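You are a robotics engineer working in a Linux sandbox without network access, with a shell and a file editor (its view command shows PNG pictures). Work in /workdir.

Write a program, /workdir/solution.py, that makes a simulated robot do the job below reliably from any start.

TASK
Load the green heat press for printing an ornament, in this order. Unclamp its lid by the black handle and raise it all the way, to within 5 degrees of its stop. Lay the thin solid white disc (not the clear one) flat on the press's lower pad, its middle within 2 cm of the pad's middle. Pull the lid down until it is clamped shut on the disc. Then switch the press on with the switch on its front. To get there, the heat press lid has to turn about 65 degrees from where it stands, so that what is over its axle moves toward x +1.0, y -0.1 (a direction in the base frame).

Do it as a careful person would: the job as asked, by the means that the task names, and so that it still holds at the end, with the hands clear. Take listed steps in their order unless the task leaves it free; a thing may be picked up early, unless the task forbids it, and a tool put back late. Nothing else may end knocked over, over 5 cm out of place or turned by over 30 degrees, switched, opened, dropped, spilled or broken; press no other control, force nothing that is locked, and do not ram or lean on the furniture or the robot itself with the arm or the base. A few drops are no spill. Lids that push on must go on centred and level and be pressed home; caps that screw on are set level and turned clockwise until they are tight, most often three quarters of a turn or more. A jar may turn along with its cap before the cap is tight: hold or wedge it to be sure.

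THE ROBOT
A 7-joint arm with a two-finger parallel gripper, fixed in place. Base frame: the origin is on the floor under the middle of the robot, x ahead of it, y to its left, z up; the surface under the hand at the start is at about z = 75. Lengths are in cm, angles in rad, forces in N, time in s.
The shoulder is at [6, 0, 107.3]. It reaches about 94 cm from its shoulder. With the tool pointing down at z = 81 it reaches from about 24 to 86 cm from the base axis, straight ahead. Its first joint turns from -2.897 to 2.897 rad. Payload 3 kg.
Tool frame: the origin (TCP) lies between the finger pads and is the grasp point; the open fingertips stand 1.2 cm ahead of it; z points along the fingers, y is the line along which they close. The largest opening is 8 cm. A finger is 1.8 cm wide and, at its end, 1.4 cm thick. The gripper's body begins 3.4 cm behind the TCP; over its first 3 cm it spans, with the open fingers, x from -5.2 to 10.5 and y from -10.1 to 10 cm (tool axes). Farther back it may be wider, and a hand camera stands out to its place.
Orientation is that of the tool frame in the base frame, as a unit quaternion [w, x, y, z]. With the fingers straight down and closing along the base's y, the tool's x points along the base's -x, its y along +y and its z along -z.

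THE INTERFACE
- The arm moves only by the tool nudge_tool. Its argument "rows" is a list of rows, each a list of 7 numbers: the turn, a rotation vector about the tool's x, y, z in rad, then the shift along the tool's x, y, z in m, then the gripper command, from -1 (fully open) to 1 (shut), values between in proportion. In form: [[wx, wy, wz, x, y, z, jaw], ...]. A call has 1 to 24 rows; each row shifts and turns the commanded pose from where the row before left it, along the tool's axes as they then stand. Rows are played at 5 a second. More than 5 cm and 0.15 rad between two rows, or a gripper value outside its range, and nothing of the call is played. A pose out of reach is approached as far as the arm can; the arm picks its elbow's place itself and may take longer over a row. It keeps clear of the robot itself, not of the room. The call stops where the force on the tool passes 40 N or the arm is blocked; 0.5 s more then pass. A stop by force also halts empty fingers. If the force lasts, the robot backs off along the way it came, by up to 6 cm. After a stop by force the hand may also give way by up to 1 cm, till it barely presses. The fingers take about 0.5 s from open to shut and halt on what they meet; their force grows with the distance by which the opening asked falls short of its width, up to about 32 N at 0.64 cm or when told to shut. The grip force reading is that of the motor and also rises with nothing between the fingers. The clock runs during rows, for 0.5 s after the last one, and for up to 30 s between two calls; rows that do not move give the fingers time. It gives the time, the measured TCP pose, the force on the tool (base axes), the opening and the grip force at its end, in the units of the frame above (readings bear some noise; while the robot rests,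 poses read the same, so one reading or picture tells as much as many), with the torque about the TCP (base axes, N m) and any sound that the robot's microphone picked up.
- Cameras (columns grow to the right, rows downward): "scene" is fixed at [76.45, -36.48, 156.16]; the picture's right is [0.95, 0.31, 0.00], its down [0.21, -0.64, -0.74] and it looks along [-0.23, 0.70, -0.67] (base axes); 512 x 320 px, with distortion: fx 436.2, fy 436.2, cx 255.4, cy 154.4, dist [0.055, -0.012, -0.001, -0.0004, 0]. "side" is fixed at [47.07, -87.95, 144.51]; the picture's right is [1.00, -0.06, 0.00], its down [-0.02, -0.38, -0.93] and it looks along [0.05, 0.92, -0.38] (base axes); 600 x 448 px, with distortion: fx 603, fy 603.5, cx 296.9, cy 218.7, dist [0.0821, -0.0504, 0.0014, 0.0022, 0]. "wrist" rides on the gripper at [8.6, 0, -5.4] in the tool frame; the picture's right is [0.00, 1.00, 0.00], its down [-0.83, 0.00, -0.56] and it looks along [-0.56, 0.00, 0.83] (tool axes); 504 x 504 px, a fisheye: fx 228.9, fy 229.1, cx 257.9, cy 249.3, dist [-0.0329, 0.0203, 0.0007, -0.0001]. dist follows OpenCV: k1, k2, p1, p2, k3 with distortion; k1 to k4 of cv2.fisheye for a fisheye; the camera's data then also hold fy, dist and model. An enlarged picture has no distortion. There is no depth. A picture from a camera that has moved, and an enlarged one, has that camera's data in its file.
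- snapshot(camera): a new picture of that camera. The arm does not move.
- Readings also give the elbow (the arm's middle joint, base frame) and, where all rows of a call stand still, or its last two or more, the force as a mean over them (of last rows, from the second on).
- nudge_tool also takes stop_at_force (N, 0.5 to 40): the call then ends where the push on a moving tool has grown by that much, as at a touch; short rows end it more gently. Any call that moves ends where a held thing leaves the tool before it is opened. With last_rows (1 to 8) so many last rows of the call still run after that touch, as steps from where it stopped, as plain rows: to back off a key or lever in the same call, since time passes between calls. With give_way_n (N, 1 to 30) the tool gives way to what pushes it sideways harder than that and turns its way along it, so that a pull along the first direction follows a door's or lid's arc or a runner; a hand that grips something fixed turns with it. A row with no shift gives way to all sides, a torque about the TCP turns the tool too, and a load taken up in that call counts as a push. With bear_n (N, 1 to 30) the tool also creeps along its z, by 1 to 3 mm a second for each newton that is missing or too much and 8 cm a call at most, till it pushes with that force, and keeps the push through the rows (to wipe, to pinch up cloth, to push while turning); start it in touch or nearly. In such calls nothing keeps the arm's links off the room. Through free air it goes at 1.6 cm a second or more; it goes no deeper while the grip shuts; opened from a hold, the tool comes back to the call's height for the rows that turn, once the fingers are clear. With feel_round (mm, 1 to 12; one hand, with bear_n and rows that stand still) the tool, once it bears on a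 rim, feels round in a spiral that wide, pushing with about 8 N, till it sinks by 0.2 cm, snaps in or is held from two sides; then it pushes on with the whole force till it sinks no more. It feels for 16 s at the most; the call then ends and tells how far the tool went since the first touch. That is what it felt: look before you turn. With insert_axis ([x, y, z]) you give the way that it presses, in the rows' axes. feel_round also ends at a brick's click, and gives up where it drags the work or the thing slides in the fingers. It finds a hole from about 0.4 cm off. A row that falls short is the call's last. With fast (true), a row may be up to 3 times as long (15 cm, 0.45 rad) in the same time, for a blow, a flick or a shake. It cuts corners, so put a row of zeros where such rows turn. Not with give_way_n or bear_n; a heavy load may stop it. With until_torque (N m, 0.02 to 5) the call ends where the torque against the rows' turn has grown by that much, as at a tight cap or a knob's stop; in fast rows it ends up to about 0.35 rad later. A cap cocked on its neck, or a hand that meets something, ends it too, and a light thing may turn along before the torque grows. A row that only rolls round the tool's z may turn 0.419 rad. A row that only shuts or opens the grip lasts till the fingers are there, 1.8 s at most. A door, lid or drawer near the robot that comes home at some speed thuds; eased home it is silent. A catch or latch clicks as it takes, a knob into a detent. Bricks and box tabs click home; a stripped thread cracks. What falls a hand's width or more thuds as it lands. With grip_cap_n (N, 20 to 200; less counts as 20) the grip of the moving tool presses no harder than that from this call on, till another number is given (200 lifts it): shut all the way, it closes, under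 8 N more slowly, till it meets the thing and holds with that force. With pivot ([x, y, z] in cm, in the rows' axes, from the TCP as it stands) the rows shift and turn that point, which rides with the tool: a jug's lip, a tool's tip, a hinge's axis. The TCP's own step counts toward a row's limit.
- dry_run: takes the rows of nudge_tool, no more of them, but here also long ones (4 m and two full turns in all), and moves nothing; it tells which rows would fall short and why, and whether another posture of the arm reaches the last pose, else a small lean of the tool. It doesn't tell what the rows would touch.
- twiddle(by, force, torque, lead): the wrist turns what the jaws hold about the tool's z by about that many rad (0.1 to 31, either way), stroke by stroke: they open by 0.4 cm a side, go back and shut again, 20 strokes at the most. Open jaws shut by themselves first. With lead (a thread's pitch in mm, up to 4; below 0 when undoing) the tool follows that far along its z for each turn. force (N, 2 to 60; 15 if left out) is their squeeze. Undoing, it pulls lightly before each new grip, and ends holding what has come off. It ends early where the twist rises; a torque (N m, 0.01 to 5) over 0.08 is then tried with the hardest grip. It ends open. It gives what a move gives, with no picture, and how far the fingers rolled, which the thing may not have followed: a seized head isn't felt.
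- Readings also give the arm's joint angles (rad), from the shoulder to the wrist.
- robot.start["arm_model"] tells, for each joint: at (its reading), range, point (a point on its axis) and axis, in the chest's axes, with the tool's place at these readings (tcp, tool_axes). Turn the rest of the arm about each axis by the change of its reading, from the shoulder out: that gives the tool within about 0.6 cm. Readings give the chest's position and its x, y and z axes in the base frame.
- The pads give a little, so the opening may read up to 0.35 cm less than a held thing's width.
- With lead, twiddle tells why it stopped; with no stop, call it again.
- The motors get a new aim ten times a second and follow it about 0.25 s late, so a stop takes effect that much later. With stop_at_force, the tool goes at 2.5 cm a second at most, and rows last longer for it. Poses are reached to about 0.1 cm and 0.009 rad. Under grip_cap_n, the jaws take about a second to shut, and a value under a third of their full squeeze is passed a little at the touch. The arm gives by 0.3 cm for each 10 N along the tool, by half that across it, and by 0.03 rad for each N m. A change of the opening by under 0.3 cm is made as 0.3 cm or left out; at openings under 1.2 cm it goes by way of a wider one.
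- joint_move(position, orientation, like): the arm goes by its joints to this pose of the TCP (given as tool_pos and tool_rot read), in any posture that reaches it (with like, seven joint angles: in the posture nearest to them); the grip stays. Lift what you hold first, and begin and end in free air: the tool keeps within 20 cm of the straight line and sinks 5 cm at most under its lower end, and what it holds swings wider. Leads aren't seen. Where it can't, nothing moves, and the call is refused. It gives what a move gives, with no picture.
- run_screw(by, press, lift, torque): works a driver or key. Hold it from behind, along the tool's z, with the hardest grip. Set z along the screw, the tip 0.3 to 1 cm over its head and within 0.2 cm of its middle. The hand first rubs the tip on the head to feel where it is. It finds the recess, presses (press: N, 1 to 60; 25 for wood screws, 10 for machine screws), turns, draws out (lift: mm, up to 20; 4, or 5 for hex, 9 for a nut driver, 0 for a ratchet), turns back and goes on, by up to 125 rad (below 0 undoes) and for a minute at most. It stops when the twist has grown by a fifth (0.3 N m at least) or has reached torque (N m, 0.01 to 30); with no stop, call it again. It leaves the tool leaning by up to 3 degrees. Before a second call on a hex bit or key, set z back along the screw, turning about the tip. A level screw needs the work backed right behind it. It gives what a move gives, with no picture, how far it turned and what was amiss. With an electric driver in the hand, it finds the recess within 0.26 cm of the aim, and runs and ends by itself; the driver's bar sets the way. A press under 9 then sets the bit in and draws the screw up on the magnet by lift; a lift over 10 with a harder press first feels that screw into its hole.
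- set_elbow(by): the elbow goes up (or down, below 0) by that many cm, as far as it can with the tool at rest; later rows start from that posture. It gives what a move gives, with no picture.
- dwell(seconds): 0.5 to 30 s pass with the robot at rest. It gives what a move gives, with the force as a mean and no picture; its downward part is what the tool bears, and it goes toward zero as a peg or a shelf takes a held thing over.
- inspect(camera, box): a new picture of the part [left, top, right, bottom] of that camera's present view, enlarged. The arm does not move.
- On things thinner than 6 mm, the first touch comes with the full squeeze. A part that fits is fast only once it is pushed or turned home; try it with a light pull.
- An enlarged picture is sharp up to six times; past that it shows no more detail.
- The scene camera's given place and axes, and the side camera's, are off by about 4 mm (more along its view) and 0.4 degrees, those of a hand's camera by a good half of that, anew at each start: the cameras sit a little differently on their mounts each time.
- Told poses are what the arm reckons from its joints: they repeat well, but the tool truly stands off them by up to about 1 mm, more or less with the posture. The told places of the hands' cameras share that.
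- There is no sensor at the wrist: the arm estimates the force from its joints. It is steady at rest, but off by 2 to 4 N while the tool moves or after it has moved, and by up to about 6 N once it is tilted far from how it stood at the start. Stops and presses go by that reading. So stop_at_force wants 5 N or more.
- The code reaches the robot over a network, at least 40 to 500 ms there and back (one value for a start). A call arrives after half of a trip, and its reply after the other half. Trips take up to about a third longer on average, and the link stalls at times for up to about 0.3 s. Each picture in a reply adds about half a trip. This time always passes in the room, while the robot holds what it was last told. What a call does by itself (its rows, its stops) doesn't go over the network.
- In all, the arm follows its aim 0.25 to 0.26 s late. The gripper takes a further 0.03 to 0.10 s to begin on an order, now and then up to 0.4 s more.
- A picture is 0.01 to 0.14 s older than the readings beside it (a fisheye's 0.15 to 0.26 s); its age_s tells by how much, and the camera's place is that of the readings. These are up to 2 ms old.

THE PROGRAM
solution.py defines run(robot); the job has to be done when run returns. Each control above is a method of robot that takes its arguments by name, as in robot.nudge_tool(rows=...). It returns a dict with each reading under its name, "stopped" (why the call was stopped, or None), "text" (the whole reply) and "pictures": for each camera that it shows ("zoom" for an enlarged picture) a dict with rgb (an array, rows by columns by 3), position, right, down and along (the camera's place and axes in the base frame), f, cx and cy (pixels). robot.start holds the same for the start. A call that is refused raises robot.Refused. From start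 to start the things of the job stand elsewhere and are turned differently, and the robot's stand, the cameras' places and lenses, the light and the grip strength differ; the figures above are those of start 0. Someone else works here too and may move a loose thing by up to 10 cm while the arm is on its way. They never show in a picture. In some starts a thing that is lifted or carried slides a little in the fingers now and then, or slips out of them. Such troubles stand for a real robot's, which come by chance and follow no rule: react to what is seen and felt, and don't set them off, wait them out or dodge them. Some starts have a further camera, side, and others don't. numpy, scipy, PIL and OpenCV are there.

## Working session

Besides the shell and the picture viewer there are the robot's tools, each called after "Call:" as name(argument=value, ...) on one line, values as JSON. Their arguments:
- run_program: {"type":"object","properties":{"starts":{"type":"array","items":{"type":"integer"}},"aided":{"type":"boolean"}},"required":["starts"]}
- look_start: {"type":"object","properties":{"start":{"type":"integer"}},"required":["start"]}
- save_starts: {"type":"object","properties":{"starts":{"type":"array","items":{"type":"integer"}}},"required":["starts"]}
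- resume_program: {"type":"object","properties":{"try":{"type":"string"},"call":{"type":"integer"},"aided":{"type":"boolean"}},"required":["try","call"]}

Start 0 reads:
time: 0.0
tool_pos: [55.08, 4.85, 117.31]
tool_rot: [-0.002, 0.0, 1.0, 0.001]
wrist_force: [0.0, 0.0, 0.0]
ft_torque: [0.0, 0.0, 0.0]
finger_gap: 7.99
grasp_force: 0.0
joint angles: [0.08, -0.215, 0.016, 2.046, 0.007, 1.312, 0.094]
elbow: [7.3, 0.2, 139.91]
chest position: [0.01, 0.01, 107.3]
chest axes: [[1.0, -0.0002, 0.0], [0.0002, 1.0, 0.0], [0.0, 0.0, 1.0]]
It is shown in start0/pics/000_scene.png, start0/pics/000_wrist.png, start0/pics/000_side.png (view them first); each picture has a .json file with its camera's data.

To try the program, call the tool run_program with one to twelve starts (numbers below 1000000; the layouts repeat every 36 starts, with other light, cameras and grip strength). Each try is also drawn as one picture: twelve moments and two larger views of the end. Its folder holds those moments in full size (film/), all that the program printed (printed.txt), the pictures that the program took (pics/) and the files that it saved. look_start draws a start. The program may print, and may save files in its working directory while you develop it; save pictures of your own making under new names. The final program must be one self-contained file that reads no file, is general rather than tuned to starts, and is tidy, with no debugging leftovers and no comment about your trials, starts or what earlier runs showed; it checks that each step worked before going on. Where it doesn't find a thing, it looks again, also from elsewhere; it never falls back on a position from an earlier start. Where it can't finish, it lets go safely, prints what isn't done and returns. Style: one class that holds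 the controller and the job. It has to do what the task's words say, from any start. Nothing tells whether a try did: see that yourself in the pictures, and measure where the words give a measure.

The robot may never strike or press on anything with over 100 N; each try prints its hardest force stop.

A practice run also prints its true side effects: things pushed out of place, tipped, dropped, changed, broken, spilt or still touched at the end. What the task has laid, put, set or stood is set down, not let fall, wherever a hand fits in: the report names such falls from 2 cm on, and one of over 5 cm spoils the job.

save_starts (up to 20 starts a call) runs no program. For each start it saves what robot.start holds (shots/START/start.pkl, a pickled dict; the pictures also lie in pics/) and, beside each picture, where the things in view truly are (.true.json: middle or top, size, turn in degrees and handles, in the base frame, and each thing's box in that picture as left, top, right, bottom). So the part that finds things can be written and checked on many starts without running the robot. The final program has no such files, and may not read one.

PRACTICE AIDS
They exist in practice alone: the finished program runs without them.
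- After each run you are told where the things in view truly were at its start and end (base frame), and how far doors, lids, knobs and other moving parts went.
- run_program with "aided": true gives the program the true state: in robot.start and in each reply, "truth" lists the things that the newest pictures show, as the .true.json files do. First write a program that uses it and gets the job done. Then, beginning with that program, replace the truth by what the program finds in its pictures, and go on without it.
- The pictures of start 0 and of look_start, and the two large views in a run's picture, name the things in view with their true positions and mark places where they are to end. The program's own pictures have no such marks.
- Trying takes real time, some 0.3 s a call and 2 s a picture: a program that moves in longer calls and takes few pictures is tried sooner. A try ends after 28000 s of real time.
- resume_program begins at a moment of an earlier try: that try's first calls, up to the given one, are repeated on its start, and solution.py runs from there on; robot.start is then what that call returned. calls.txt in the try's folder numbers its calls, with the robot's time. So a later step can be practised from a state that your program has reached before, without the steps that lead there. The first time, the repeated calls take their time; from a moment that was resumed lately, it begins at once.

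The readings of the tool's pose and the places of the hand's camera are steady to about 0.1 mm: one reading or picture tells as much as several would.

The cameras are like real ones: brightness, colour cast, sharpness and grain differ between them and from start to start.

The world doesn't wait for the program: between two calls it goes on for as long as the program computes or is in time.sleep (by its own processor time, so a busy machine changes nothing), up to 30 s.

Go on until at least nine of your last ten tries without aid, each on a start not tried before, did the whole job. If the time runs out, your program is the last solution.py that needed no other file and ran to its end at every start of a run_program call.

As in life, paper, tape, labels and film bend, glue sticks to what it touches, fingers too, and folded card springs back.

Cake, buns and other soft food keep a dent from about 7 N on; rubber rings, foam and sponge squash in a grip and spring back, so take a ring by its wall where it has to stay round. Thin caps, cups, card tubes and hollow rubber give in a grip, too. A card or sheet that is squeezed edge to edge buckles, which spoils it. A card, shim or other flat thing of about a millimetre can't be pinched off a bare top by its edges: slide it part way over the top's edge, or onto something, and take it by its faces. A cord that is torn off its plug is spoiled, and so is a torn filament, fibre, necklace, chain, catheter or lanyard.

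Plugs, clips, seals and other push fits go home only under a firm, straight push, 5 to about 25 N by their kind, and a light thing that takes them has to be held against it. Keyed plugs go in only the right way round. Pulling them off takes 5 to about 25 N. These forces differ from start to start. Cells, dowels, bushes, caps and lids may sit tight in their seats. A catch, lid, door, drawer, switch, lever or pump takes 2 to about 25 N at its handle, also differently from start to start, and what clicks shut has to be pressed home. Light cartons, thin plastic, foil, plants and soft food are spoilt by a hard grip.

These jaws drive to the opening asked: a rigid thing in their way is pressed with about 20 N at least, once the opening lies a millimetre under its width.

```bash
cd /workdir; ls -laR . | head -50; cat start0/pics/*.json; nproc; python3 -V
```

```text
.:
total 16
drwxr-xr-x  4 agent agent 4096 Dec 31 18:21 .
drwxr-xr-x 22 root  root  4096 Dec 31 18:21 ..
drwxr-xr-x  2 agent agent 4096 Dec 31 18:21 pics
drwxr-xr-x  3 agent agent 4096 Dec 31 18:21 start0

./pics:
total 8
drwxr-xr-x 2 agent agent 4096 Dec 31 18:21 .
drwxr-xr-x 4 agent agent 4096 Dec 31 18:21 ..

./start0:
total 12
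drwxr-xr-x 3 agent agent 4096 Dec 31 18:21 .
drwxr-xr-x 4 agent agent 4096 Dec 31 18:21 ..
drwxr-xr-x 2 agent agent 4096 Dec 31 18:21 pics

./start0/pics:
total 912
drwxr-xr-x 2 agent agent   4096 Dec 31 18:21 .
drwxr-xr-x 3 agent agent   4096 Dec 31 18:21 ..
-rw-r--r-- 1 agent agent    273 Jan  1  1970 000_scene.json
-rw-r--r-- 1 agent agent 202662 Jan  1  1970 000_scene.png
-rw-r--r-- 1 agent agent    275 Jan  1  1970 000_side.json
-rw-r--r-- 1 agent agent 328150 Jan  1  1970 000_side.png
-rw-r--r-- 1 agent agent    270 Jan  1  1970 000_wrist.json
-rw-r--r-- 1 agent agent 375378 Jan  1  1970 000_wrist.png
{"position": [76.45, -36.48, 156.16], "right": [0.9502, 0.3116, 0.0], "down": [0.2094, -0.6386, -0.7405], "along": [-0.2307, 0.7036, -0.6721], "f": 436.2, "cx": 255.4, "cy": 154.4, "fy": 436.2, "dist": [0.055, -0.012, -0.001, -0.0004, 0], "model": "radial", "age_s": 0.025}{"position": [47.07, -87.95, 144.51], "right": [0.9984, -0.0557, 0.0], "down": [-0.0211, -0.3779, -0.9256], "along": [0.0516, 0.9242, -0.3785], "f": 603.0, "cx": 296.9, "cy": 218.7, "fy": 603.5, "dist": [0.0821, -0.0504, 0.0014, 0.0022, 0], "model": "radial", "age_s": 0.048}{"position": [46.53, 4.81, 122.77], "right": [-0.0007, 1.0, 0.0022], "down": [0.8286, -0.0006, 0.5598], "along": [0.5598, 0.0023, -0.8286], "f": 228.9, "cx": 257.9, "cy": 249.3, "fy": 229.1, "dist": [-0.0329, 0.0203, 0.0007, -0.0001], "model": "fisheye", "age_s": 0.194}2
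Python 3.13.15
```

View /workdir/start0/pics/000_scene.png

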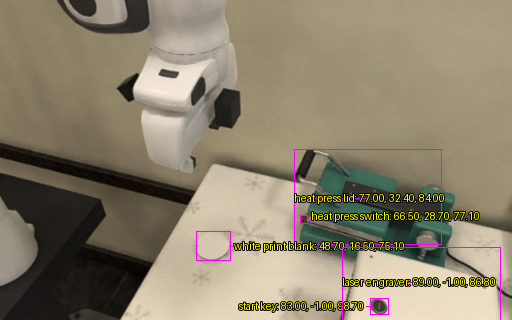

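View /workdir/start0/pics/000_wrist.png

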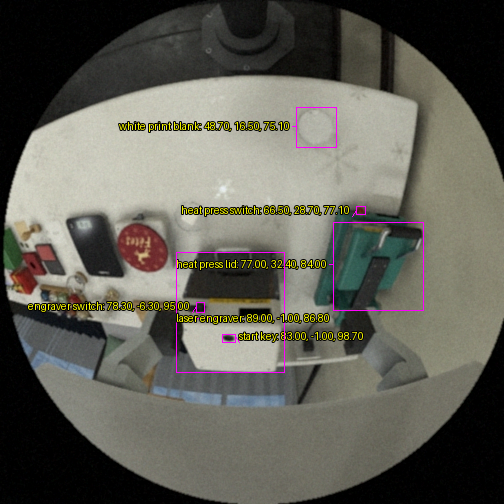

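View /workdir/start0/pics/000_side.png

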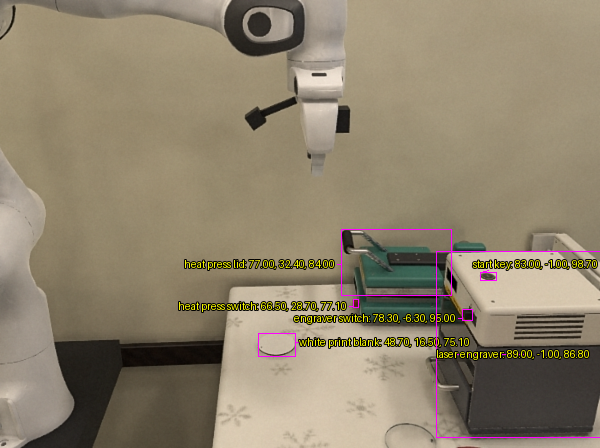

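Call:
save_starts(starts=[0,1,2,3,4,5,6,7,8,9,10,11,12,13,14,15,16,17,18,19])

```text
shots/0: start.pkl, pics/000_scene.true.json, pics/000_wrist.true.json, pics/000_side.true.json
shots/1: start.pkl, pics/000_scene.true.json, pics/000_wrist.true.json, pics/000_side.true.json
shots/2: start.pkl, pics/000_scene.true.json, pics/000_wrist.true.json, pics/000_side.true.json
shots/3: start.pkl, pics/000_scene.true.json, pics/000_wrist.true.json, pics/000_side.true.json
shots/4: start.pkl, pics/000_scene.true.json, pics/000_wrist.true.json, pics/000_side.true.json
shots/5: start.pkl, pics/000_scene.true.json, pics/000_wrist.true.json, pics/000_side.true.json
shots/6: start.pkl, pics/000_scene.true.json, pics/000_wrist.true.json, pics/000_side.true.json
shots/7: start.pkl, pics/000_scene.true.json, pics/000_wrist.true.json, pics/000_side.true.json
shots/8: start.pkl, pics/000_scene.true.json, pics/000_wrist.true.json, pics/000_side.true.json
shots/9: start.pkl, pics/000_scene.true.json, pics/000_wrist.true.json, pics/000_side.true.json
shots/10: start.pkl, pics/000_scene.true.json, pics/000_wrist.true.json, pics/000_side.true.json
shots/11: start.pkl, pics/000_scene.true.json, pics/000_wrist.true.json, pics/000_side.true.json
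shots/12: start.pkl, pics/000_scene.true.json, pics/000_wrist.true.json, pics/000_side.true.json
shots/13: start.pkl, pics/000_scene.true.json, pics/000_wrist.true.json, pics/000_side.true.json
shots/14: start.pkl, pics/000_scene.true.json, pics/000_wrist.true.json, pics/000_side.true.json
shots/15: start.pkl, pics/000_scene.true.json, pics/000_wrist.true.json, pics/000_side.true.json
shots/16: start.pkl, pics/000_scene.true.json, pics/000_wrist.true.json, pics/000_side.true.json
shots/17: start.pkl, pics/000_scene.true.json, pics/000_wrist.true.json, pics/000_side.true.json
shots/18: start.pkl, pics/000_scene.true.json, pics/000_wrist.true.json, pics/000_side.true.json
shots/19: start.pkl, pics/000_scene.true.json, pics/000_wrist.true.json, pics/000_side.true.json
```

```bash
cd /workdir; ls -R shots | head -40; ls pics | head
```

```text
shots:
0
1
10
11
12
13
14
15
16
17
18
19
2
3
4
5
6
7
8
9

shots/0:
pics
start.pkl

shots/0/pics:
000_scene.json
000_scene.png
000_scene.true.json
000_side.json
000_side.png
000_side.true.json
000_wrist.json
000_wrist.png
000_wrist.true.json

shots/1:
pics
start.pkl
```

Call:
save_starts(starts=[20,21,22,23,24,25])

```text
shots/20: start.pkl, pics/000_scene.true.json, pics/000_wrist.true.json, pics/000_side.true.json
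shots/21: start.pkl, pics/000_scene.true.json, pics/000_wrist.true.json, pics/000_side.true.json
shots/22: start.pkl, pics/000_scene.true.json, pics/000_wrist.true.json, pics/000_side.true.json
shots/23: start.pkl, pics/000_scene.true.json, pics/000_wrist.true.json, pics/000_side.true.json
shots/24: start.pkl, pics/000_scene.true.json, pics/000_wrist.true.json, pics/000_side.true.json
shots/25: start.pkl, pics/000_scene.true.json, pics/000_wrist.true.json, pics/000_side.true.json
```

```bash
cd /workdir; cat shots/0/pics/000_wrist.true.json; echo; python3 -c "
import pickle
s=pickle.load(open('shots/0/start.pkl','rb'))
for k,v in s.items():
    if k=='pictures':
        for c,p in v.items(): print(c,{a:(b.shape if a=='rgb' else b) for a,b in p.items()})
    else: print(k,v)
"
```

```text
{"time_s": 0.0, "things": [{"name": "heat press lid", "centre": [77.0, 32.4, 84.0], "moves": "turns", "axis": [0.06, 1.0, 0.0], "pivot": [92.4, 31.5, 85.0], "now": -0.0, "shut_open": [0.0, 65.0], "box": [333, 222, 423, 310]}, {"name": "white print blank", "centre": [48.7, 16.5, 75.1], "size": [7.6, 7.6, 0.3], "yaw": 111.0, "tilt": 0, "foot_top_z": [75.0, 75.3], "box": [296, 107, 336, 147]}, {"name": "heat press switch", "centre": [66.5, 28.7, 77.1], "moves": "slides", "axis": [-0.06, -1.0, 0.0], "now": 0.0, "shut_open": [0.0, 1.4], "box": [356, 206, 365, 214]}, {"name": "start key", "centre": [83.0, -1.0, 98.7], "handles": [[83.0, -1.0, 98.8]], "moves": "slides", "axis": [0.0, 0.0, -1.0], "now": -0.0, "shut_open": [0.0, 0.2], "box": [222, 334, 235, 342]}, {"name": "engraver switch", "centre": [78.3, -6.3, 95.0], "moves": "slides", "axis": [0.0, -1.0, 0.0], "now": 0.0, "shut_open": [0.0, 1.4], "box": [196, 302, 204, 312]}, {"name": "laser engraver", "centre": [89.0, -1.0, 86.8], "size":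 [20.0, 20.0, 23.7], "yaw": -90.0, "tilt": 0, "foot_top_z": [75.0, 98.7], "box": [176, 252, 284, 372]}]}
stopped None
text time: 0.0
tool_pos: [55.08, 4.85, 117.31]
tool_rot: [-0.002, 0.0, 1.0, 0.001]
wrist_force: [0.0, 0.0, 0.0]
ft_torque: [0.0, 0.0, 0.0]
finger_gap: 7.99
grasp_force: 0.0
joint angles: [0.08, -0.215, 0.016, 2.046, 0.007, 1.312, 0.094]
elbow: [7.3, 0.2, 139.91]
chest position: [0.01, 0.01, 107.3]
chest axes: [[1.0, -0.0002, 0.0], [0.0002, 1.0, 0.0], [0.0, 0.0, 1.0]]
time 0.0
tool_pos [55.08, 4.85, 117.31]
tool_rot [-0.002, 0.0, 1.0, 0.001]
wrist_force [0.0, 0.0, 0.0]
ft_torque [0.0, 0.0, 0.0]
finger_gap 7.99
grasp_force 0.0
joint angles [0.08, -0.215, 0.016, 2.046, 0.007, 1.312, 0.094]
elbow [7.3, 0.2, 139.91]
chest position [0.01, 0.01, 107.3]
chest axes [[1.0, -0.0002, 0.0], [0.0002, 1.0, 0.0], [0.0, 0.0, 1.0]]
scene {'position': array([ 76.45, -36.48, 156.16]), 'right': array([0.9502, 0.3116, 0.    ]), 'down': array([ 0.2094, -0.6386, -0.7405]), 'along': array([-0.2307,  0.7036, -0.6721]), 'f': 436.2, 'cx': 255.4, 'cy': 154.4, 'fy': 436.2, 'dist': array([ 0.055 , -0.012 , -0.001 , -0.0004,  0.    ]), 'model': 'radial', 'age_s': 0.025, 'rgb': (320, 512, 3)}
wrist {'position': array([ 46.53,   4.81, 122.77]), 'right': array([-7.0e-04,  1.0e+00,  2.2e-03]), 'down': array([ 8.286e-01, -6.000e-04,  5.598e-01]), 'along': array([ 0.5598,  0.0023, -0.8286]), 'f': 228.9, 'cx': 257.9, 'cy': 249.3, 'fy': 229.1, 'dist': array([-0.0329,  0.0203,  0.0007, -0.0001]), 'model': 'fisheye', 'age_s': 0.194, 'rgb': (504, 504, 3)}
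side {'position': array([ 47.07, -87.95, 144.51]), 'right': array([ 0.9984, -0.0557,  0.    ]), 'down': array([-0.0211, -0.3779, -0.9256]), 'along': array([ 0.0516,  0.9242, -0.3785]), 'f': 603.0, 'cx': 296.9, 'cy': 218.7, 'fy': 603.5, 'dist': array([ 0.0821, -0.0504,  0.0014,  0.0022,  0.    ]), 'model': 'radial', 'age_s': 0.048, 'rgb': (448, 600, 3)}
arm_model {'at': [0.07959, -0.21485, 0.01641, 2.04622, 0.00646, 1.31266, 0.09407], 'range': [[-2.86234, 2.86234], [-1.72788, 1.72788], [-2.86234, 2.86234], [0.10472, 3.03687], [-2.86234, 2.86234], [-0.57596, 3.12414], [-3.64774, 2.07694]], 'point': [[6.0, 0.0, 0.0], [6.0, 0.0, 0.0], [-0.72, -0.54, 30.87], [7.31, 0.24, 32.63], [46.36, 3.98, 30.71], [46.36, 3.98, 30.71], [55.09, 4.83, 19.99]], 'axis': [[0.0, 0.0, 1.0], [-0.0794, 0.9968, 0.0], [-0.2125, -0.0169, 0.977], [-0.0954, 0.9954, -0.0035], [0.9619, 0.0913, -0.2576], [-0.0938, 0.9956, 0.0028], [-0.0027, 0.0025, -1.0]], 'slides': [False, False, False, False, False, False, False], 'tcp': [55.06, 4.85, 9.99], 'tool_axes': [[-1.0, 0.0002, 0.0027], [0.0002, 1.0, 0.0025], [-0.0027, 0.0025, -1.0]]}
```

Call:
save_starts(starts=[26,27,28,29,30,31,32,33,34,35])

```text
shots/26: start.pkl, pics/000_scene.true.json, pics/000_wrist.true.json, pics/000_side.true.json
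shots/27: start.pkl, pics/000_scene.true.json, pics/000_wrist.true.json, pics/000_side.true.json
shots/28: start.pkl, pics/000_scene.true.json, pics/000_wrist.true.json, pics/000_side.true.json
shots/29: start.pkl, pics/000_scene.true.json, pics/000_wrist.true.json, pics/000_side.true.json
shots/30: start.pkl, pics/000_scene.true.json, pics/000_wrist.true.json, pics/000_side.true.json
shots/31: start.pkl, pics/000_scene.true.json, pics/000_wrist.true.json, pics/000_side.true.json
shots/32: start.pkl, pics/000_scene.true.json, pics/000_wrist.true.json, pics/000_side.true.json
shots/33: start.pkl, pics/000_scene.true.json, pics/000_wrist.true.json, pics/000_side.true.json
shots/34: start.pkl, pics/000_scene.true.json, pics/000_wrist.true.json, pics/000_side.true.json
shots/35: start.pkl, pics/000_scene.true.json, pics/000_wrist.true.json, pics/000_side.true.json
```

```bash
cd /workdir; mkdir -p tools view; cat > tools/summ.py <<'E'
import pickle,json,glob,os,numpy as np
for n in sorted(int(d) for d in os.listdir('shots')):
    s=pickle.load(open(f'shots/{n}/start.pkl','rb'))
    T={}
    for f in glob.glob(f'shots/{n}/pics/*.true.json'):
        for t in json.load(open(f))['things']: T[t['name']]=t
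    l=T.get('heat press lid',{}); 
    print(n,list(s['pictures']),s['tool_pos'],s['chest position'],'lid',l.get('centre'),l.get('axis'),l.get('pivot'),l.get('shut_open'),'sw',T.get('heat press switch',{}).get('centre'),T.get('heat press switch',{}).get('axis'),'disc',T.get('white print blank',{}).get('centre'),T.get('white print blank',{}).get('size'),'eng',T.get('laser engraver',{}).get('centre'),[k for k in T if k not in('heat press lid','heat press switch','white print blank','laser engraver','start key','engraver switch')])
E
python3 tools/summ.py
```

```text
0 ['scene', 'wrist', 'side'] [55.08, 4.85, 117.31] [0.01, 0.01, 107.3] lid [77.0, 32.4, 84.0] [0.06, 1.0, 0.0] [92.4, 31.5, 85.0] [0.0, 65.0] sw [66.5, 28.7, 77.1] [-0.06, -1.0, 0.0] disc [48.7, 16.5, 75.1] [7.6, 7.6, 0.3] eng [89.0, -1.0, 86.8] []
1 ['scene', 'wrist', 'side'] [37.67, 30.54, 121.3] [-0.01, 0.01, 107.3] lid [73.6, 32.0, 84.0] [0.0, 1.0, 0.0] [89.0, 32.0, 85.0] [0.0, 65.0] sw [63.4, 27.7, 77.1] [0.0, -1.0, 0.0] disc [55.3, 2.6, 75.1] [7.6, 7.6, 0.3] eng None []
2 ['scene', 'wrist', 'side'] [37.52, 30.57, 112.23] [0.0, 0.02, 107.31] lid [73.6, 32.0, 84.0] [0.0, 1.0, 0.0] [89.0, 32.0, 85.0] [0.0, 65.0] sw [63.4, 27.7, 77.1] [0.0, -1.0, 0.0] disc [39.8, 28.2, 75.1] [7.6, 7.6, 0.3] eng None []
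3 ['scene', 'wrist', 'side'] [36.75, -8.34, 112.9] [-0.03, -0.01, 107.3] lid [73.6, 37.0, 84.0] [0.0, 1.0, 0.0] [89.0, 37.0, 85.0] [0.0, 65.0] sw [63.4, 32.7, 77.1] [0.0, -1.0, 0.0] disc [49.6, 25.1, 75.1] [7.6, 7.6, 0.3] eng None []
4 ['scene', 'wrist', 'side'] [37.06, 31.3, 115.34] [-0.0, 0.0, 107.29] lid [73.6, 27.0, 84.0] [0.0, 1.0, 0.0] [89.0, 27.0, 85.0] [0.0, 65.0] sw [63.4, 22.7, 77.1] [0.0, -1.0, 0.0] disc [42.4, 8.8, 75.1] [7.6, 7.6, 0.3] eng None []
5 ['scene', 'wrist', 'side'] [45.87, 3.51, 113.08] [-0.0, -0.01, 107.29] lid [73.6, 37.0, 84.0] [0.0, 1.0, 0.0] [89.0, 37.0, 85.0] [0.0, 65.0] sw [63.4, 32.7, 77.1] [0.0, -1.0, 0.0] disc [47.6, 18.0, 75.1] [7.6, 7.6, 0.3] eng None ['clear acrylic blank']
6 ['scene', 'wrist', 'side'] [15.29, 38.1, 120.82] [0.01, -0.01, 107.3] lid [74.7, 40.5, 84.0] [-0.11, 0.99, 0.0] [90.0, 42.1, 85.0] [0.0, 65.0] sw [64.9, 35.1, 77.1] [0.11, -0.99, 0.0] disc [50.1, 7.0, 75.1] [7.6, 7.6, 0.3] eng None []
7 ['scene', 'wrist', 'side'] [31.21, 29.45, 116.06] [-0.01, -0.02, 107.3] lid [73.6, 27.0, 84.0] [0.0, 1.0, 0.0] [89.0, 27.0, 85.0] [0.0, 65.0] sw [63.4, 22.7, 77.1] [0.0, -1.0, 0.0] disc [39.6, 3.2, 75.1] [7.6, 7.6, 0.3] eng None []
8 ['scene', 'wrist', 'side'] [31.4, 20.88, 119.29] [0.0, 0.01, 107.29] lid [66.1, 39.9, 84.0] [0.07, 1.0, 0.0] [81.5, 38.8, 85.0] [0.0, 65.0] sw [55.6, 36.3, 77.1] [-0.07, -1.0, 0.0] disc [48.1, -5.8, 75.1] [7.6, 7.6, 0.3] eng None []
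9 ['scene', 'wrist', 'side'] [-11.9, -52.5, 118.56] [0.0, 0.02, 107.3] lid [31.1, -76.5, 84.0] [1.0, -0.05, 0.0] [30.2, -91.9, 85.0] [0.0, 65.0] sw [27.3, -66.1, 77.1] [-1.0, 0.05, 0.0] disc [27.7, -60.9, 75.1] [7.6, 7.6, 0.3] eng None []
10 ['scene', 'wrist', 'side'] [39.7, -7.64, 121.84] [-0.0, -0.0, 107.31] lid [73.6, 32.0, 84.0] [0.0, 1.0, 0.0] [89.0, 32.0, 85.0] [0.0, 65.0] sw [63.4, 27.7, 77.1] [0.0, -1.0, 0.0] disc [56.4, 18.7, 75.1] [7.6, 7.6, 0.3] eng None []
11 ['scene', 'wrist', 'side'] [47.89, 7.57, 112.37] [0.0, 0.02, 107.31] lid [73.6, 32.0, 84.0] [0.0, 1.0, 0.0] [89.0, 32.0, 85.0] [0.0, 65.0] sw [63.4, 27.7, 77.1] [0.0, -1.0, 0.0] disc [41.2, -11.7, 75.1] [7.6, 7.6, 0.3] eng [84.0, 4.0, 86.8] ['clear acrylic blank']
12 ['scene', 'wrist', 'side'] [54.59, -10.13, 118.82] [-0.02, 0.01, 107.3] lid [74.9, 38.2, 84.0] [0.04, 1.0, 0.0] [90.3, 37.6, 85.0] [0.0, 65.0] sw [64.5, 34.4, 77.1] [-0.04, -1.0, 0.0] disc [52.7, -10.5, 75.1] [7.6, 7.6, 0.3] eng [84.0, 4.0, 86.8] ['turntable switch', 'turntable plate', 'clear acrylic blank']
13 ['scene', 'wrist', 'side'] [47.45, -13.61, 122.12] [-0.01, 0.01, 107.31] lid [68.6, 32.0, 84.0] [0.0, 1.0, 0.0] [84.0, 32.0, 85.0] [0.0, 65.0] sw [58.4, 27.7, 77.1] [0.0, -1.0, 0.0] disc [43.9, 23.5, 75.1] [7.6, 7.6, 0.3] eng None []
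14 ['scene', 'wrist', 'side'] [44.63, 19.31, 112.73] [0.0, 0.0, 107.3] lid [80.5, 33.7, 84.0] [-0.11, 0.99, 0.0] [95.7, 35.4, 85.0] [0.0, 65.0] sw [70.7, 28.3, 77.1] [0.11, -0.99, 0.0] disc [59.8, 26.9, 75.1] [7.6, 7.6, 0.3] eng None []
15 ['scene', 'wrist', 'side'] [44.49, 18.15, 120.86] [-0.0, -0.01, 107.3] lid [73.8, 39.0, 84.0] [0.04, 1.0, 0.0] [89.2, 38.3, 85.0] [0.0, 65.0] sw None None disc [54.8, -9.3, 75.1] [7.6, 7.6, 0.3] eng None []
16 ['scene', 'wrist', 'side'] [50.3, -5.36, 114.33] [-0.01, 0.02, 107.29] lid [82.6, -23.3, 84.0] [0.79, 0.61, 0.0] [91.9, -35.5, 85.0] [0.0, 65.0] sw [72.9, -17.8, 77.1] [-0.79, -0.61, 0.0] disc [36.8, -30.4, 75.1] [7.6, 7.6, 0.3] eng None []
17 ['scene', 'wrist', 'side'] [44.26, 20.66, 121.9] [-0.01, 0.02, 107.32] lid [71.4, 29.0, 84.0] [-0.05, 1.0, 0.0] [86.8, 29.7, 85.0] [0.0, 65.0] sw [61.4, 24.3, 77.1] [0.05, -1.0, 0.0] disc [45.1, 0.0, 75.1] [7.6, 7.6, 0.3] eng None []
18 ['scene', 'wrist', 'side'] [43.6, 21.28, 120.54] [-0.01, 0.01, 107.29] lid [73.6, 37.0, 84.0] [0.0, 1.0, 0.0] [89.0, 37.0, 85.0] [0.0, 65.0] sw [63.4, 32.7, 77.1] [0.0, -1.0, 0.0] disc [58.5, 32.1, 75.1] [7.6, 7.6, 0.3] eng None []
19 ['scene', 'wrist', 'side'] [36.53, 11.1, 117.22] [-0.01, -0.01, 107.31] lid [68.6, 32.0, 84.0] [0.0, 1.0, 0.0] [84.0, 32.0, 85.0] [0.0, 65.0] sw [58.4, 27.7, 77.1] [0.0, -1.0, 0.0] disc [34.9, 24.0, 75.1] [7.6, 7.6, 0.3] eng None []
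20 ['scene', 'wrist', 'side'] [40.59, -10.73, 118.38] [-0.0, -0.01, 107.29] lid [73.6, 32.0, 84.0] [0.0, 1.0, 0.0] [89.0, 32.0, 85.0] [0.0, 65.0] sw [63.4, 27.7, 77.1] [0.0, -1.0, 0.0] disc [52.6, 19.3, 75.1] [7.6, 7.6, 0.3] eng None []
21 ['scene', 'wrist', 'side'] [53.11, -7.77, 122.33] [0.01, -0.0, 107.3] lid [73.6, 37.0, 84.0] [0.0, 1.0, 0.0] [89.0, 37.0, 85.0] [0.0, 65.0] sw [63.4, 32.7, 77.1] [0.0, -1.0, 0.0] disc [46.7, 3.2, 75.1] [7.6, 7.6, 0.3] eng None []
22 ['scene', 'wrist', 'side'] [47.48, 7.88, 119.32] [0.0, 0.01, 107.3] lid [73.6, 32.0, 84.0] [0.0, 1.0, 0.0] [89.0, 32.0, 85.0] [0.0, 65.0] sw [63.4, 27.7, 77.1] [0.0, -1.0, 0.0] disc [45.3, -7.8, 75.1] [7.6, 7.6, 0.3] eng None []
23 ['scene', 'wrist', 'side'] [15.4, 38.08, 121.94] [0.01, 0.0, 107.3] lid [73.1, 31.4, 84.0] [0.02, 1.0, 0.0] [88.5, 31.1, 85.0] [0.0, 65.0] sw [62.8, 27.4, 77.1] [-0.02, -1.0, 0.0] disc [47.9, 24.2, 75.1] [7.6, 7.6, 0.3] eng None []
24 ['scene', 'wrist', 'side'] [17.4, 37.17, 117.39] [-0.0, 0.01, 107.31] lid [68.6, 32.0, 84.0] [0.0, 1.0, 0.0] [84.0, 32.0, 85.0] [0.0, 65.0] sw [58.4, 27.7, 77.1] [0.0, -1.0, 0.0] disc [40.3, 28.9, 75.1] [7.6, 7.6, 0.3] eng None []
25 ['scene', 'wrist', 'side'] [36.18, 21.2, 112.78] [0.01, 0.0, 107.31] lid [25.9, 71.2, 84.0] [-0.71, 0.71, 0.0] [36.7, 82.0, 85.0] [0.0, 65.0] sw [21.6, 60.9, 77.1] [0.71, -0.71, 0.0] disc [26.6, 32.0, 75.1] [7.6, 7.6, 0.3] eng None ['heat press pad', 'turntable switch', 'clear acrylic blank', 'turntable plate', 'display turntable']
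26 ['scene', 'wrist', 'side'] [37.41, 19.94, 119.99] [0.02, 0.01, 107.32] lid [70.5, 27.8, 84.0] [0.07, 1.0, 0.0] [85.9, 26.7, 85.0] [0.0, 65.0] sw [60.0, 24.3, 77.1] [-0.07, -1.0, 0.0] disc [48.6, 25.7, 75.1] [7.6, 7.6, 0.3] eng None []
27 ['scene', 'wrist', 'side'] [37.93, -3.83, 112.8] [0.02, -0.01, 107.32] lid [74.7, -29.4, 84.0] [0.71, 0.71, 0.0] [85.6, -40.3, 85.0] [0.0, 65.0] sw [64.4, -25.2, 77.1] [-0.71, -0.71, 0.0] disc [59.1, -16.3, 75.1] [7.6, 7.6, 0.3] eng None []
28 ['scene', 'wrist', 'side'] [39.02, -4.92, 114.66] [-0.01, -0.0, 107.3] lid [78.6, 32.0, 84.0] [0.0, 1.0, 0.0] [94.0, 32.0, 85.0] [0.0, 65.0] sw [68.4, 27.7, 77.1] [0.0, -1.0, 0.0] disc [62.5, 2.9, 75.1] [7.6, 7.6, 0.3] eng None []
29 ['scene', 'wrist', 'side'] [36.3, 12.76, 119.96] [-0.0, 0.0, 107.3] lid [78.6, 37.0, 84.0] [0.0, 1.0, 0.0] [94.0, 37.0, 85.0] [0.0, 65.0] sw [68.4, 32.7, 77.1] [0.0, -1.0, 0.0] disc [63.6, 17.8, 75.1] [7.6, 7.6, 0.3] eng None []
30 ['scene', 'wrist', 'side'] [40.66, -15.64, 111.93] [0.01, -0.0, 107.28] lid [78.6, 37.0, 84.0] [0.0, 1.0, 0.0] [94.0, 37.0, 85.0] [0.0, 65.0] sw [68.4, 32.7, 77.1] [0.0, -1.0, 0.0] disc [57.3, 19.8, 75.1] [7.6, 7.6, 0.3] eng None ['turntable switch']
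31 ['scene', 'wrist', 'side'] [33.65, 17.6, 117.64] [0.01, -0.01, 107.32] lid [73.6, 37.0, 84.0] [0.0, 1.0, 0.0] [89.0, 37.0, 85.0] [0.0, 65.0] sw [63.4, 32.7, 77.1] [0.0, -1.0, 0.0] disc [36.7, -2.4, 75.1] [7.6, 7.6, 0.3] eng None []
32 ['scene', 'wrist', 'side'] [40.38, 19.96, 116.58] [0.0, -0.0, 107.3] lid [75.3, 39.1, 84.0] [0.06, 1.0, 0.0] [90.7, 38.2, 85.0] [0.0, 65.0] sw None None disc [57.4, -1.6, 75.1] [7.6, 7.6, 0.3] eng None []
33 ['scene', 'wrist', 'side'] [40.21, 8.26, 121.71] [0.01, 0.02, 107.3] lid [73.6, 37.0, 84.0] [0.0, 1.0, 0.0] [89.0, 37.0, 85.0] [0.0, 65.0] sw [63.4, 32.7, 77.1] [0.0, -1.0, 0.0] disc [44.1, 33.2, 75.1] [7.6, 7.6, 0.3] eng None []
34 ['scene', 'wrist', 'side'] [18.08, 36.84, 117.64] [-0.0, -0.01, 107.29] lid [75.6, 35.7, 84.0] [0.13, 0.99, 0.0] [90.8, 33.7, 85.0] [0.0, 65.0] sw [64.8, 32.8, 77.1] [-0.13, -0.99, 0.0] disc [43.3, 18.0, 75.1] [7.6, 7.6, 0.3] eng None []
35 ['scene', 'wrist', 'side'] [34.97, 28.93, 114.86] [-0.01, -0.01, 107.29] lid [65.7, 34.2, 84.0] [0.09, 1.0, 0.0] [81.1, 32.9, 85.0] [0.0, 65.0] sw [55.1, 30.8, 77.1] [-0.09, -1.0, 0.0] disc [40.3, 11.7, 75.1] [7.6, 7.6, 0.3] eng None []
```

```bash
cd /workdir; cat > tools/mont.py <<'E'
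import pickle,sys,numpy as np,cv2
cam=sys.argv[1]; ns=[int(a) for a in sys.argv[3:]]; cols=int(sys.argv[2])
ims=[]
for n in ns:
    s=pickle.load(open(f'shots/{n}/start.pkl','rb'))
    im=np.ascontiguousarray(s['pictures'][cam]['rgb'][:,:,::-1]).copy()
    cv2.putText(im,str(n),(5,25),0,0.9,(0,255,255),2); ims.append(im)
h=max(i.shape[0] for i in ims); w=max(i.shape[1] for i in ims)
rows=(len(ims)+cols-1)//cols
M=np.zeros((rows*h,cols*w,3),np.uint8)
for k,i in enumerate(ims): M[k//cols*h:k//cols*h+i.shape[0],k%cols*w:k%cols*w+i.shape[1]]=i
cv2.imwrite(f'view/m_{cam}_{ns[0]}.png',M)
E
python3 tools/mont.py scene 4 $(seq 0 19); python3 tools/mont.py scene 4 $(seq 20 35);  python3 tools/mont.py wrist 4 $(seq 0 11); python3 tools/mont.py side 3 9 16 25 27 14 18; cat shots/25/pics/*.true.json
```

```text
{"time_s": 0.0, "things": [{"name": "heat press lid", "centre": [25.9, 71.2, 84.0], "moves": "turns", "axis": [-0.71, 0.71, 0.0], "pivot": [36.7, 82.0, 85.0], "now": -0.0, "shut_open": [0.0, 65.0], "box": [302, 134, 425, 203]}, {"name": "white print blank", "centre": [26.6, 32.0, 75.1], "size": [7.6, 7.6, 0.3], "yaw": -131.0, "tilt": 0, "foot_top_z": [75.0, 75.3], "box": [211, 252, 244, 281]}, {"name": "heat press pad", "top": [25.4, 70.7, 81.0], "size": [14.0, 14.0], "yaw": -45.0}, {"name": "heat press switch", "centre": [21.6, 60.9, 77.1], "moves": "slides", "axis": [0.71, -0.71, 0.0], "now": 0.0, "shut_open": [0.0, 1.4], "box": [307, 193, 312, 200]}, {"name": "engraver switch", "centre": [49.2, 47.4, 95.0], "moves": "slides", "axis": [0.71, -0.71, 0.0], "now": 0.0, "shut_open": [0.0, 1.4], "box": [357, 244, 364, 255]}, {"name": "start key", "centre": [48.8, 54.5, 98.7], "handles": [[48.8, 54.5, 98.8]], "moves": "slides", "axis": [0.0, 0.0, -1.0], "now": -0.0, "shut_open":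 [0.0, 0.2], "box": [383, 212, 397, 223]}, {"name": "turntable switch", "centre": [54.5, 27.3, 76.7], "moves": "slides", "axis": [0.71, -0.71, 0.0], "now": 0.0, "shut_open": [0.0, 1.4]}, {"name": "clear acrylic blank", "centre": [46.7, 37.5, 75.1], "size": [8.0, 8.0, 0.3], "yaw": -45.0, "tilt": 0, "foot_top_z": [75.0, 75.3], "box": [282, 304, 320, 321]}, {"name": "turntable plate", "centre": [60.8, 32.6, 79.2], "moves": "turns", "axis": [0.0, 0.0, 1.0], "pivot": [60.8, 32.6, 75.0], "now": 0.0, "shut_open": [0.0, 360.0]}, {"name": "display turntable", "centre": [60.8, 32.6, 76.8], "size": [15.0, 15.0, 3.6], "yaw": -45.0, "tilt": 0, "foot_top_z": [75.0, 78.6]}]}{"time_s": 0.0, "things": [{"name": "heat press lid", "centre": [25.9, 71.2, 84.0], "moves": "turns", "axis": [-0.71, 0.71, 0.0], "pivot": [36.7, 82.0, 85.0], "now": -0.0, "shut_open": [0.0, 65.0], "box": [329, 212, 387, 260]}, {"name": "white print blank", "centre": [26.6, 32.0, 75.1], "size": [7.6, 7.6, 0.3], "yaw": -131.0, "tilt": 0, "foot_top_z": [75.0, 75.3], "box": [270, 307, 298, 323]}, {"name": "heat press pad", "top": [25.4, 70.7, 81.0], "size": [14.0, 14.0], "yaw": -45.0}, {"name": "heat press switch", "centre": [21.6, 60.9, 77.1], "moves": "slides", "axis": [0.71, -0.71, 0.0], "now": 0.0, "shut_open": [0.0, 1.4], "box": [338, 263, 342, 269]}, {"name": "engraver switch", "centre": [49.2, 47.4, 95.0], "moves": "slides", "axis": [0.71, -0.71, 0.0], "now": 0.0, "shut_open": [0.0, 1.4], "box": [389, 254, 395, 261]}, {"name": "start key", "centre": [48.8, 54.5, 98.7], "handles": [[48.8, 54.5, 98.8]], "moves": "slides", "axis": [0.0, 0.0, -1.0], "now": -0.0, "shut_open": [0.0, 0.2], "box": [403, 232, 413, 237]}, {"name": "turntable switch", "centre": [54.5, 27.3, 76.7], "moves": "slides", "axis": [0.71, -0.71, 0.0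], "now": 0.0, "shut_open": [0.0, 1.4], "box": [352, 360, 358, 368]}, {"name": "clear acrylic blank", "centre": [46.7, 37.5, 75.1], "size": [8.0, 8.0, 0.3], "yaw": -45.0, "tilt": 0, "foot_top_z": [75.0, 75.3], "box": [340, 328, 372, 348]}, {"name": "turntable plate", "centre": [60.8, 32.6, 79.2], "moves": "turns", "axis": [0.0, 0.0, 1.0], "pivot": [60.8, 32.6, 75.0], "now": 0.0, "shut_open": [0.0, 360.0], "box": [358, 337, 425, 380]}, {"name": "display turntable", "centre": [60.8, 32.6, 76.8], "size": [15.0, 15.0, 3.6], "yaw": -45.0, "tilt": 0, "foot_top_z": [75.0, 78.6], "box": [355, 341, 431, 391]}]}{"time_s": 0.0, "things": [{"name": "heat press lid", "centre": [25.9, 71.2, 84.0], "moves": "turns", "axis": [-0.71, 0.71, 0.0], "pivot": [36.7, 82.0, 85.0], "now": -0.0, "shut_open": [0.0, 65.0], "box": [430, 72, 514, 218]}, {"name": "white print blank", "centre": [26.6, 32.0, 75.1], "size": [7.6, 7.6, 0.3], "yaw": -131.0, "tilt": 0, "foot_top_z": [75.0, 75.3], "box": [296, 88, 341, 132]}, {"name": "heat press pad", "top": [25.4, 70.7, 81.0], "size": [14.0, 14.0], "yaw": -45.0}, {"name": "heat press switch", "centre": [21.6, 60.9, 77.1], "moves": "slides", "axis": [0.71, -0.71, 0.0], "now": 0.0, "shut_open": [0.0, 1.4], "box": [439, 110, 452, 123]}, {"name": "engraver switch", "centre": [49.2, 47.4, 95.0], "moves": "slides", "axis": [0.71, -0.71, 0.0], "now": 0.0, "shut_open": [0.0, 1.4], "box": [411, 271, 423, 284]}, {"name": "start key", "centre": [48.8, 54.5, 98.7], "handles": [[48.8, 54.5, 98.8]], "moves": "slides", "axis": [0.0, 0.0, -1.0], "now": -0.0, "shut_open": [0.0, 0.2], "box": [450, 281, 461, 293]}, {"name": "turntable switch", "centre": [54.5, 27.3, 76.7], "moves": "slides", "axis": [0.71, -0.71, 0.0], "now": 0.0, "shut_open": [0.0, 1.4], "box": [283, 239, 290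, 248]}, {"name": "clear acrylic blank", "centre": [46.7, 37.5, 75.1], "size": [8.0, 8.0, 0.3], "yaw": -45.0, "tilt": 0, "foot_top_z": [75.0, 75.3], "box": [316, 190, 354, 226]}, {"name": "turntable plate", "centre": [60.8, 32.6, 79.2], "moves": "turns", "axis": [0.0, 0.0, 1.0], "pivot": [60.8, 32.6, 75.0], "now": 0.0, "shut_open": [0.0, 360.0], "box": [276, 244, 340, 297]}, {"name": "display turntable", "centre": [60.8, 32.6, 76.8], "size": [15.0, 15.0, 3.6], "yaw": -45.0, "tilt": 0, "foot_top_z": [75.0, 78.6], "box": [263, 226, 349, 301]}]}
```

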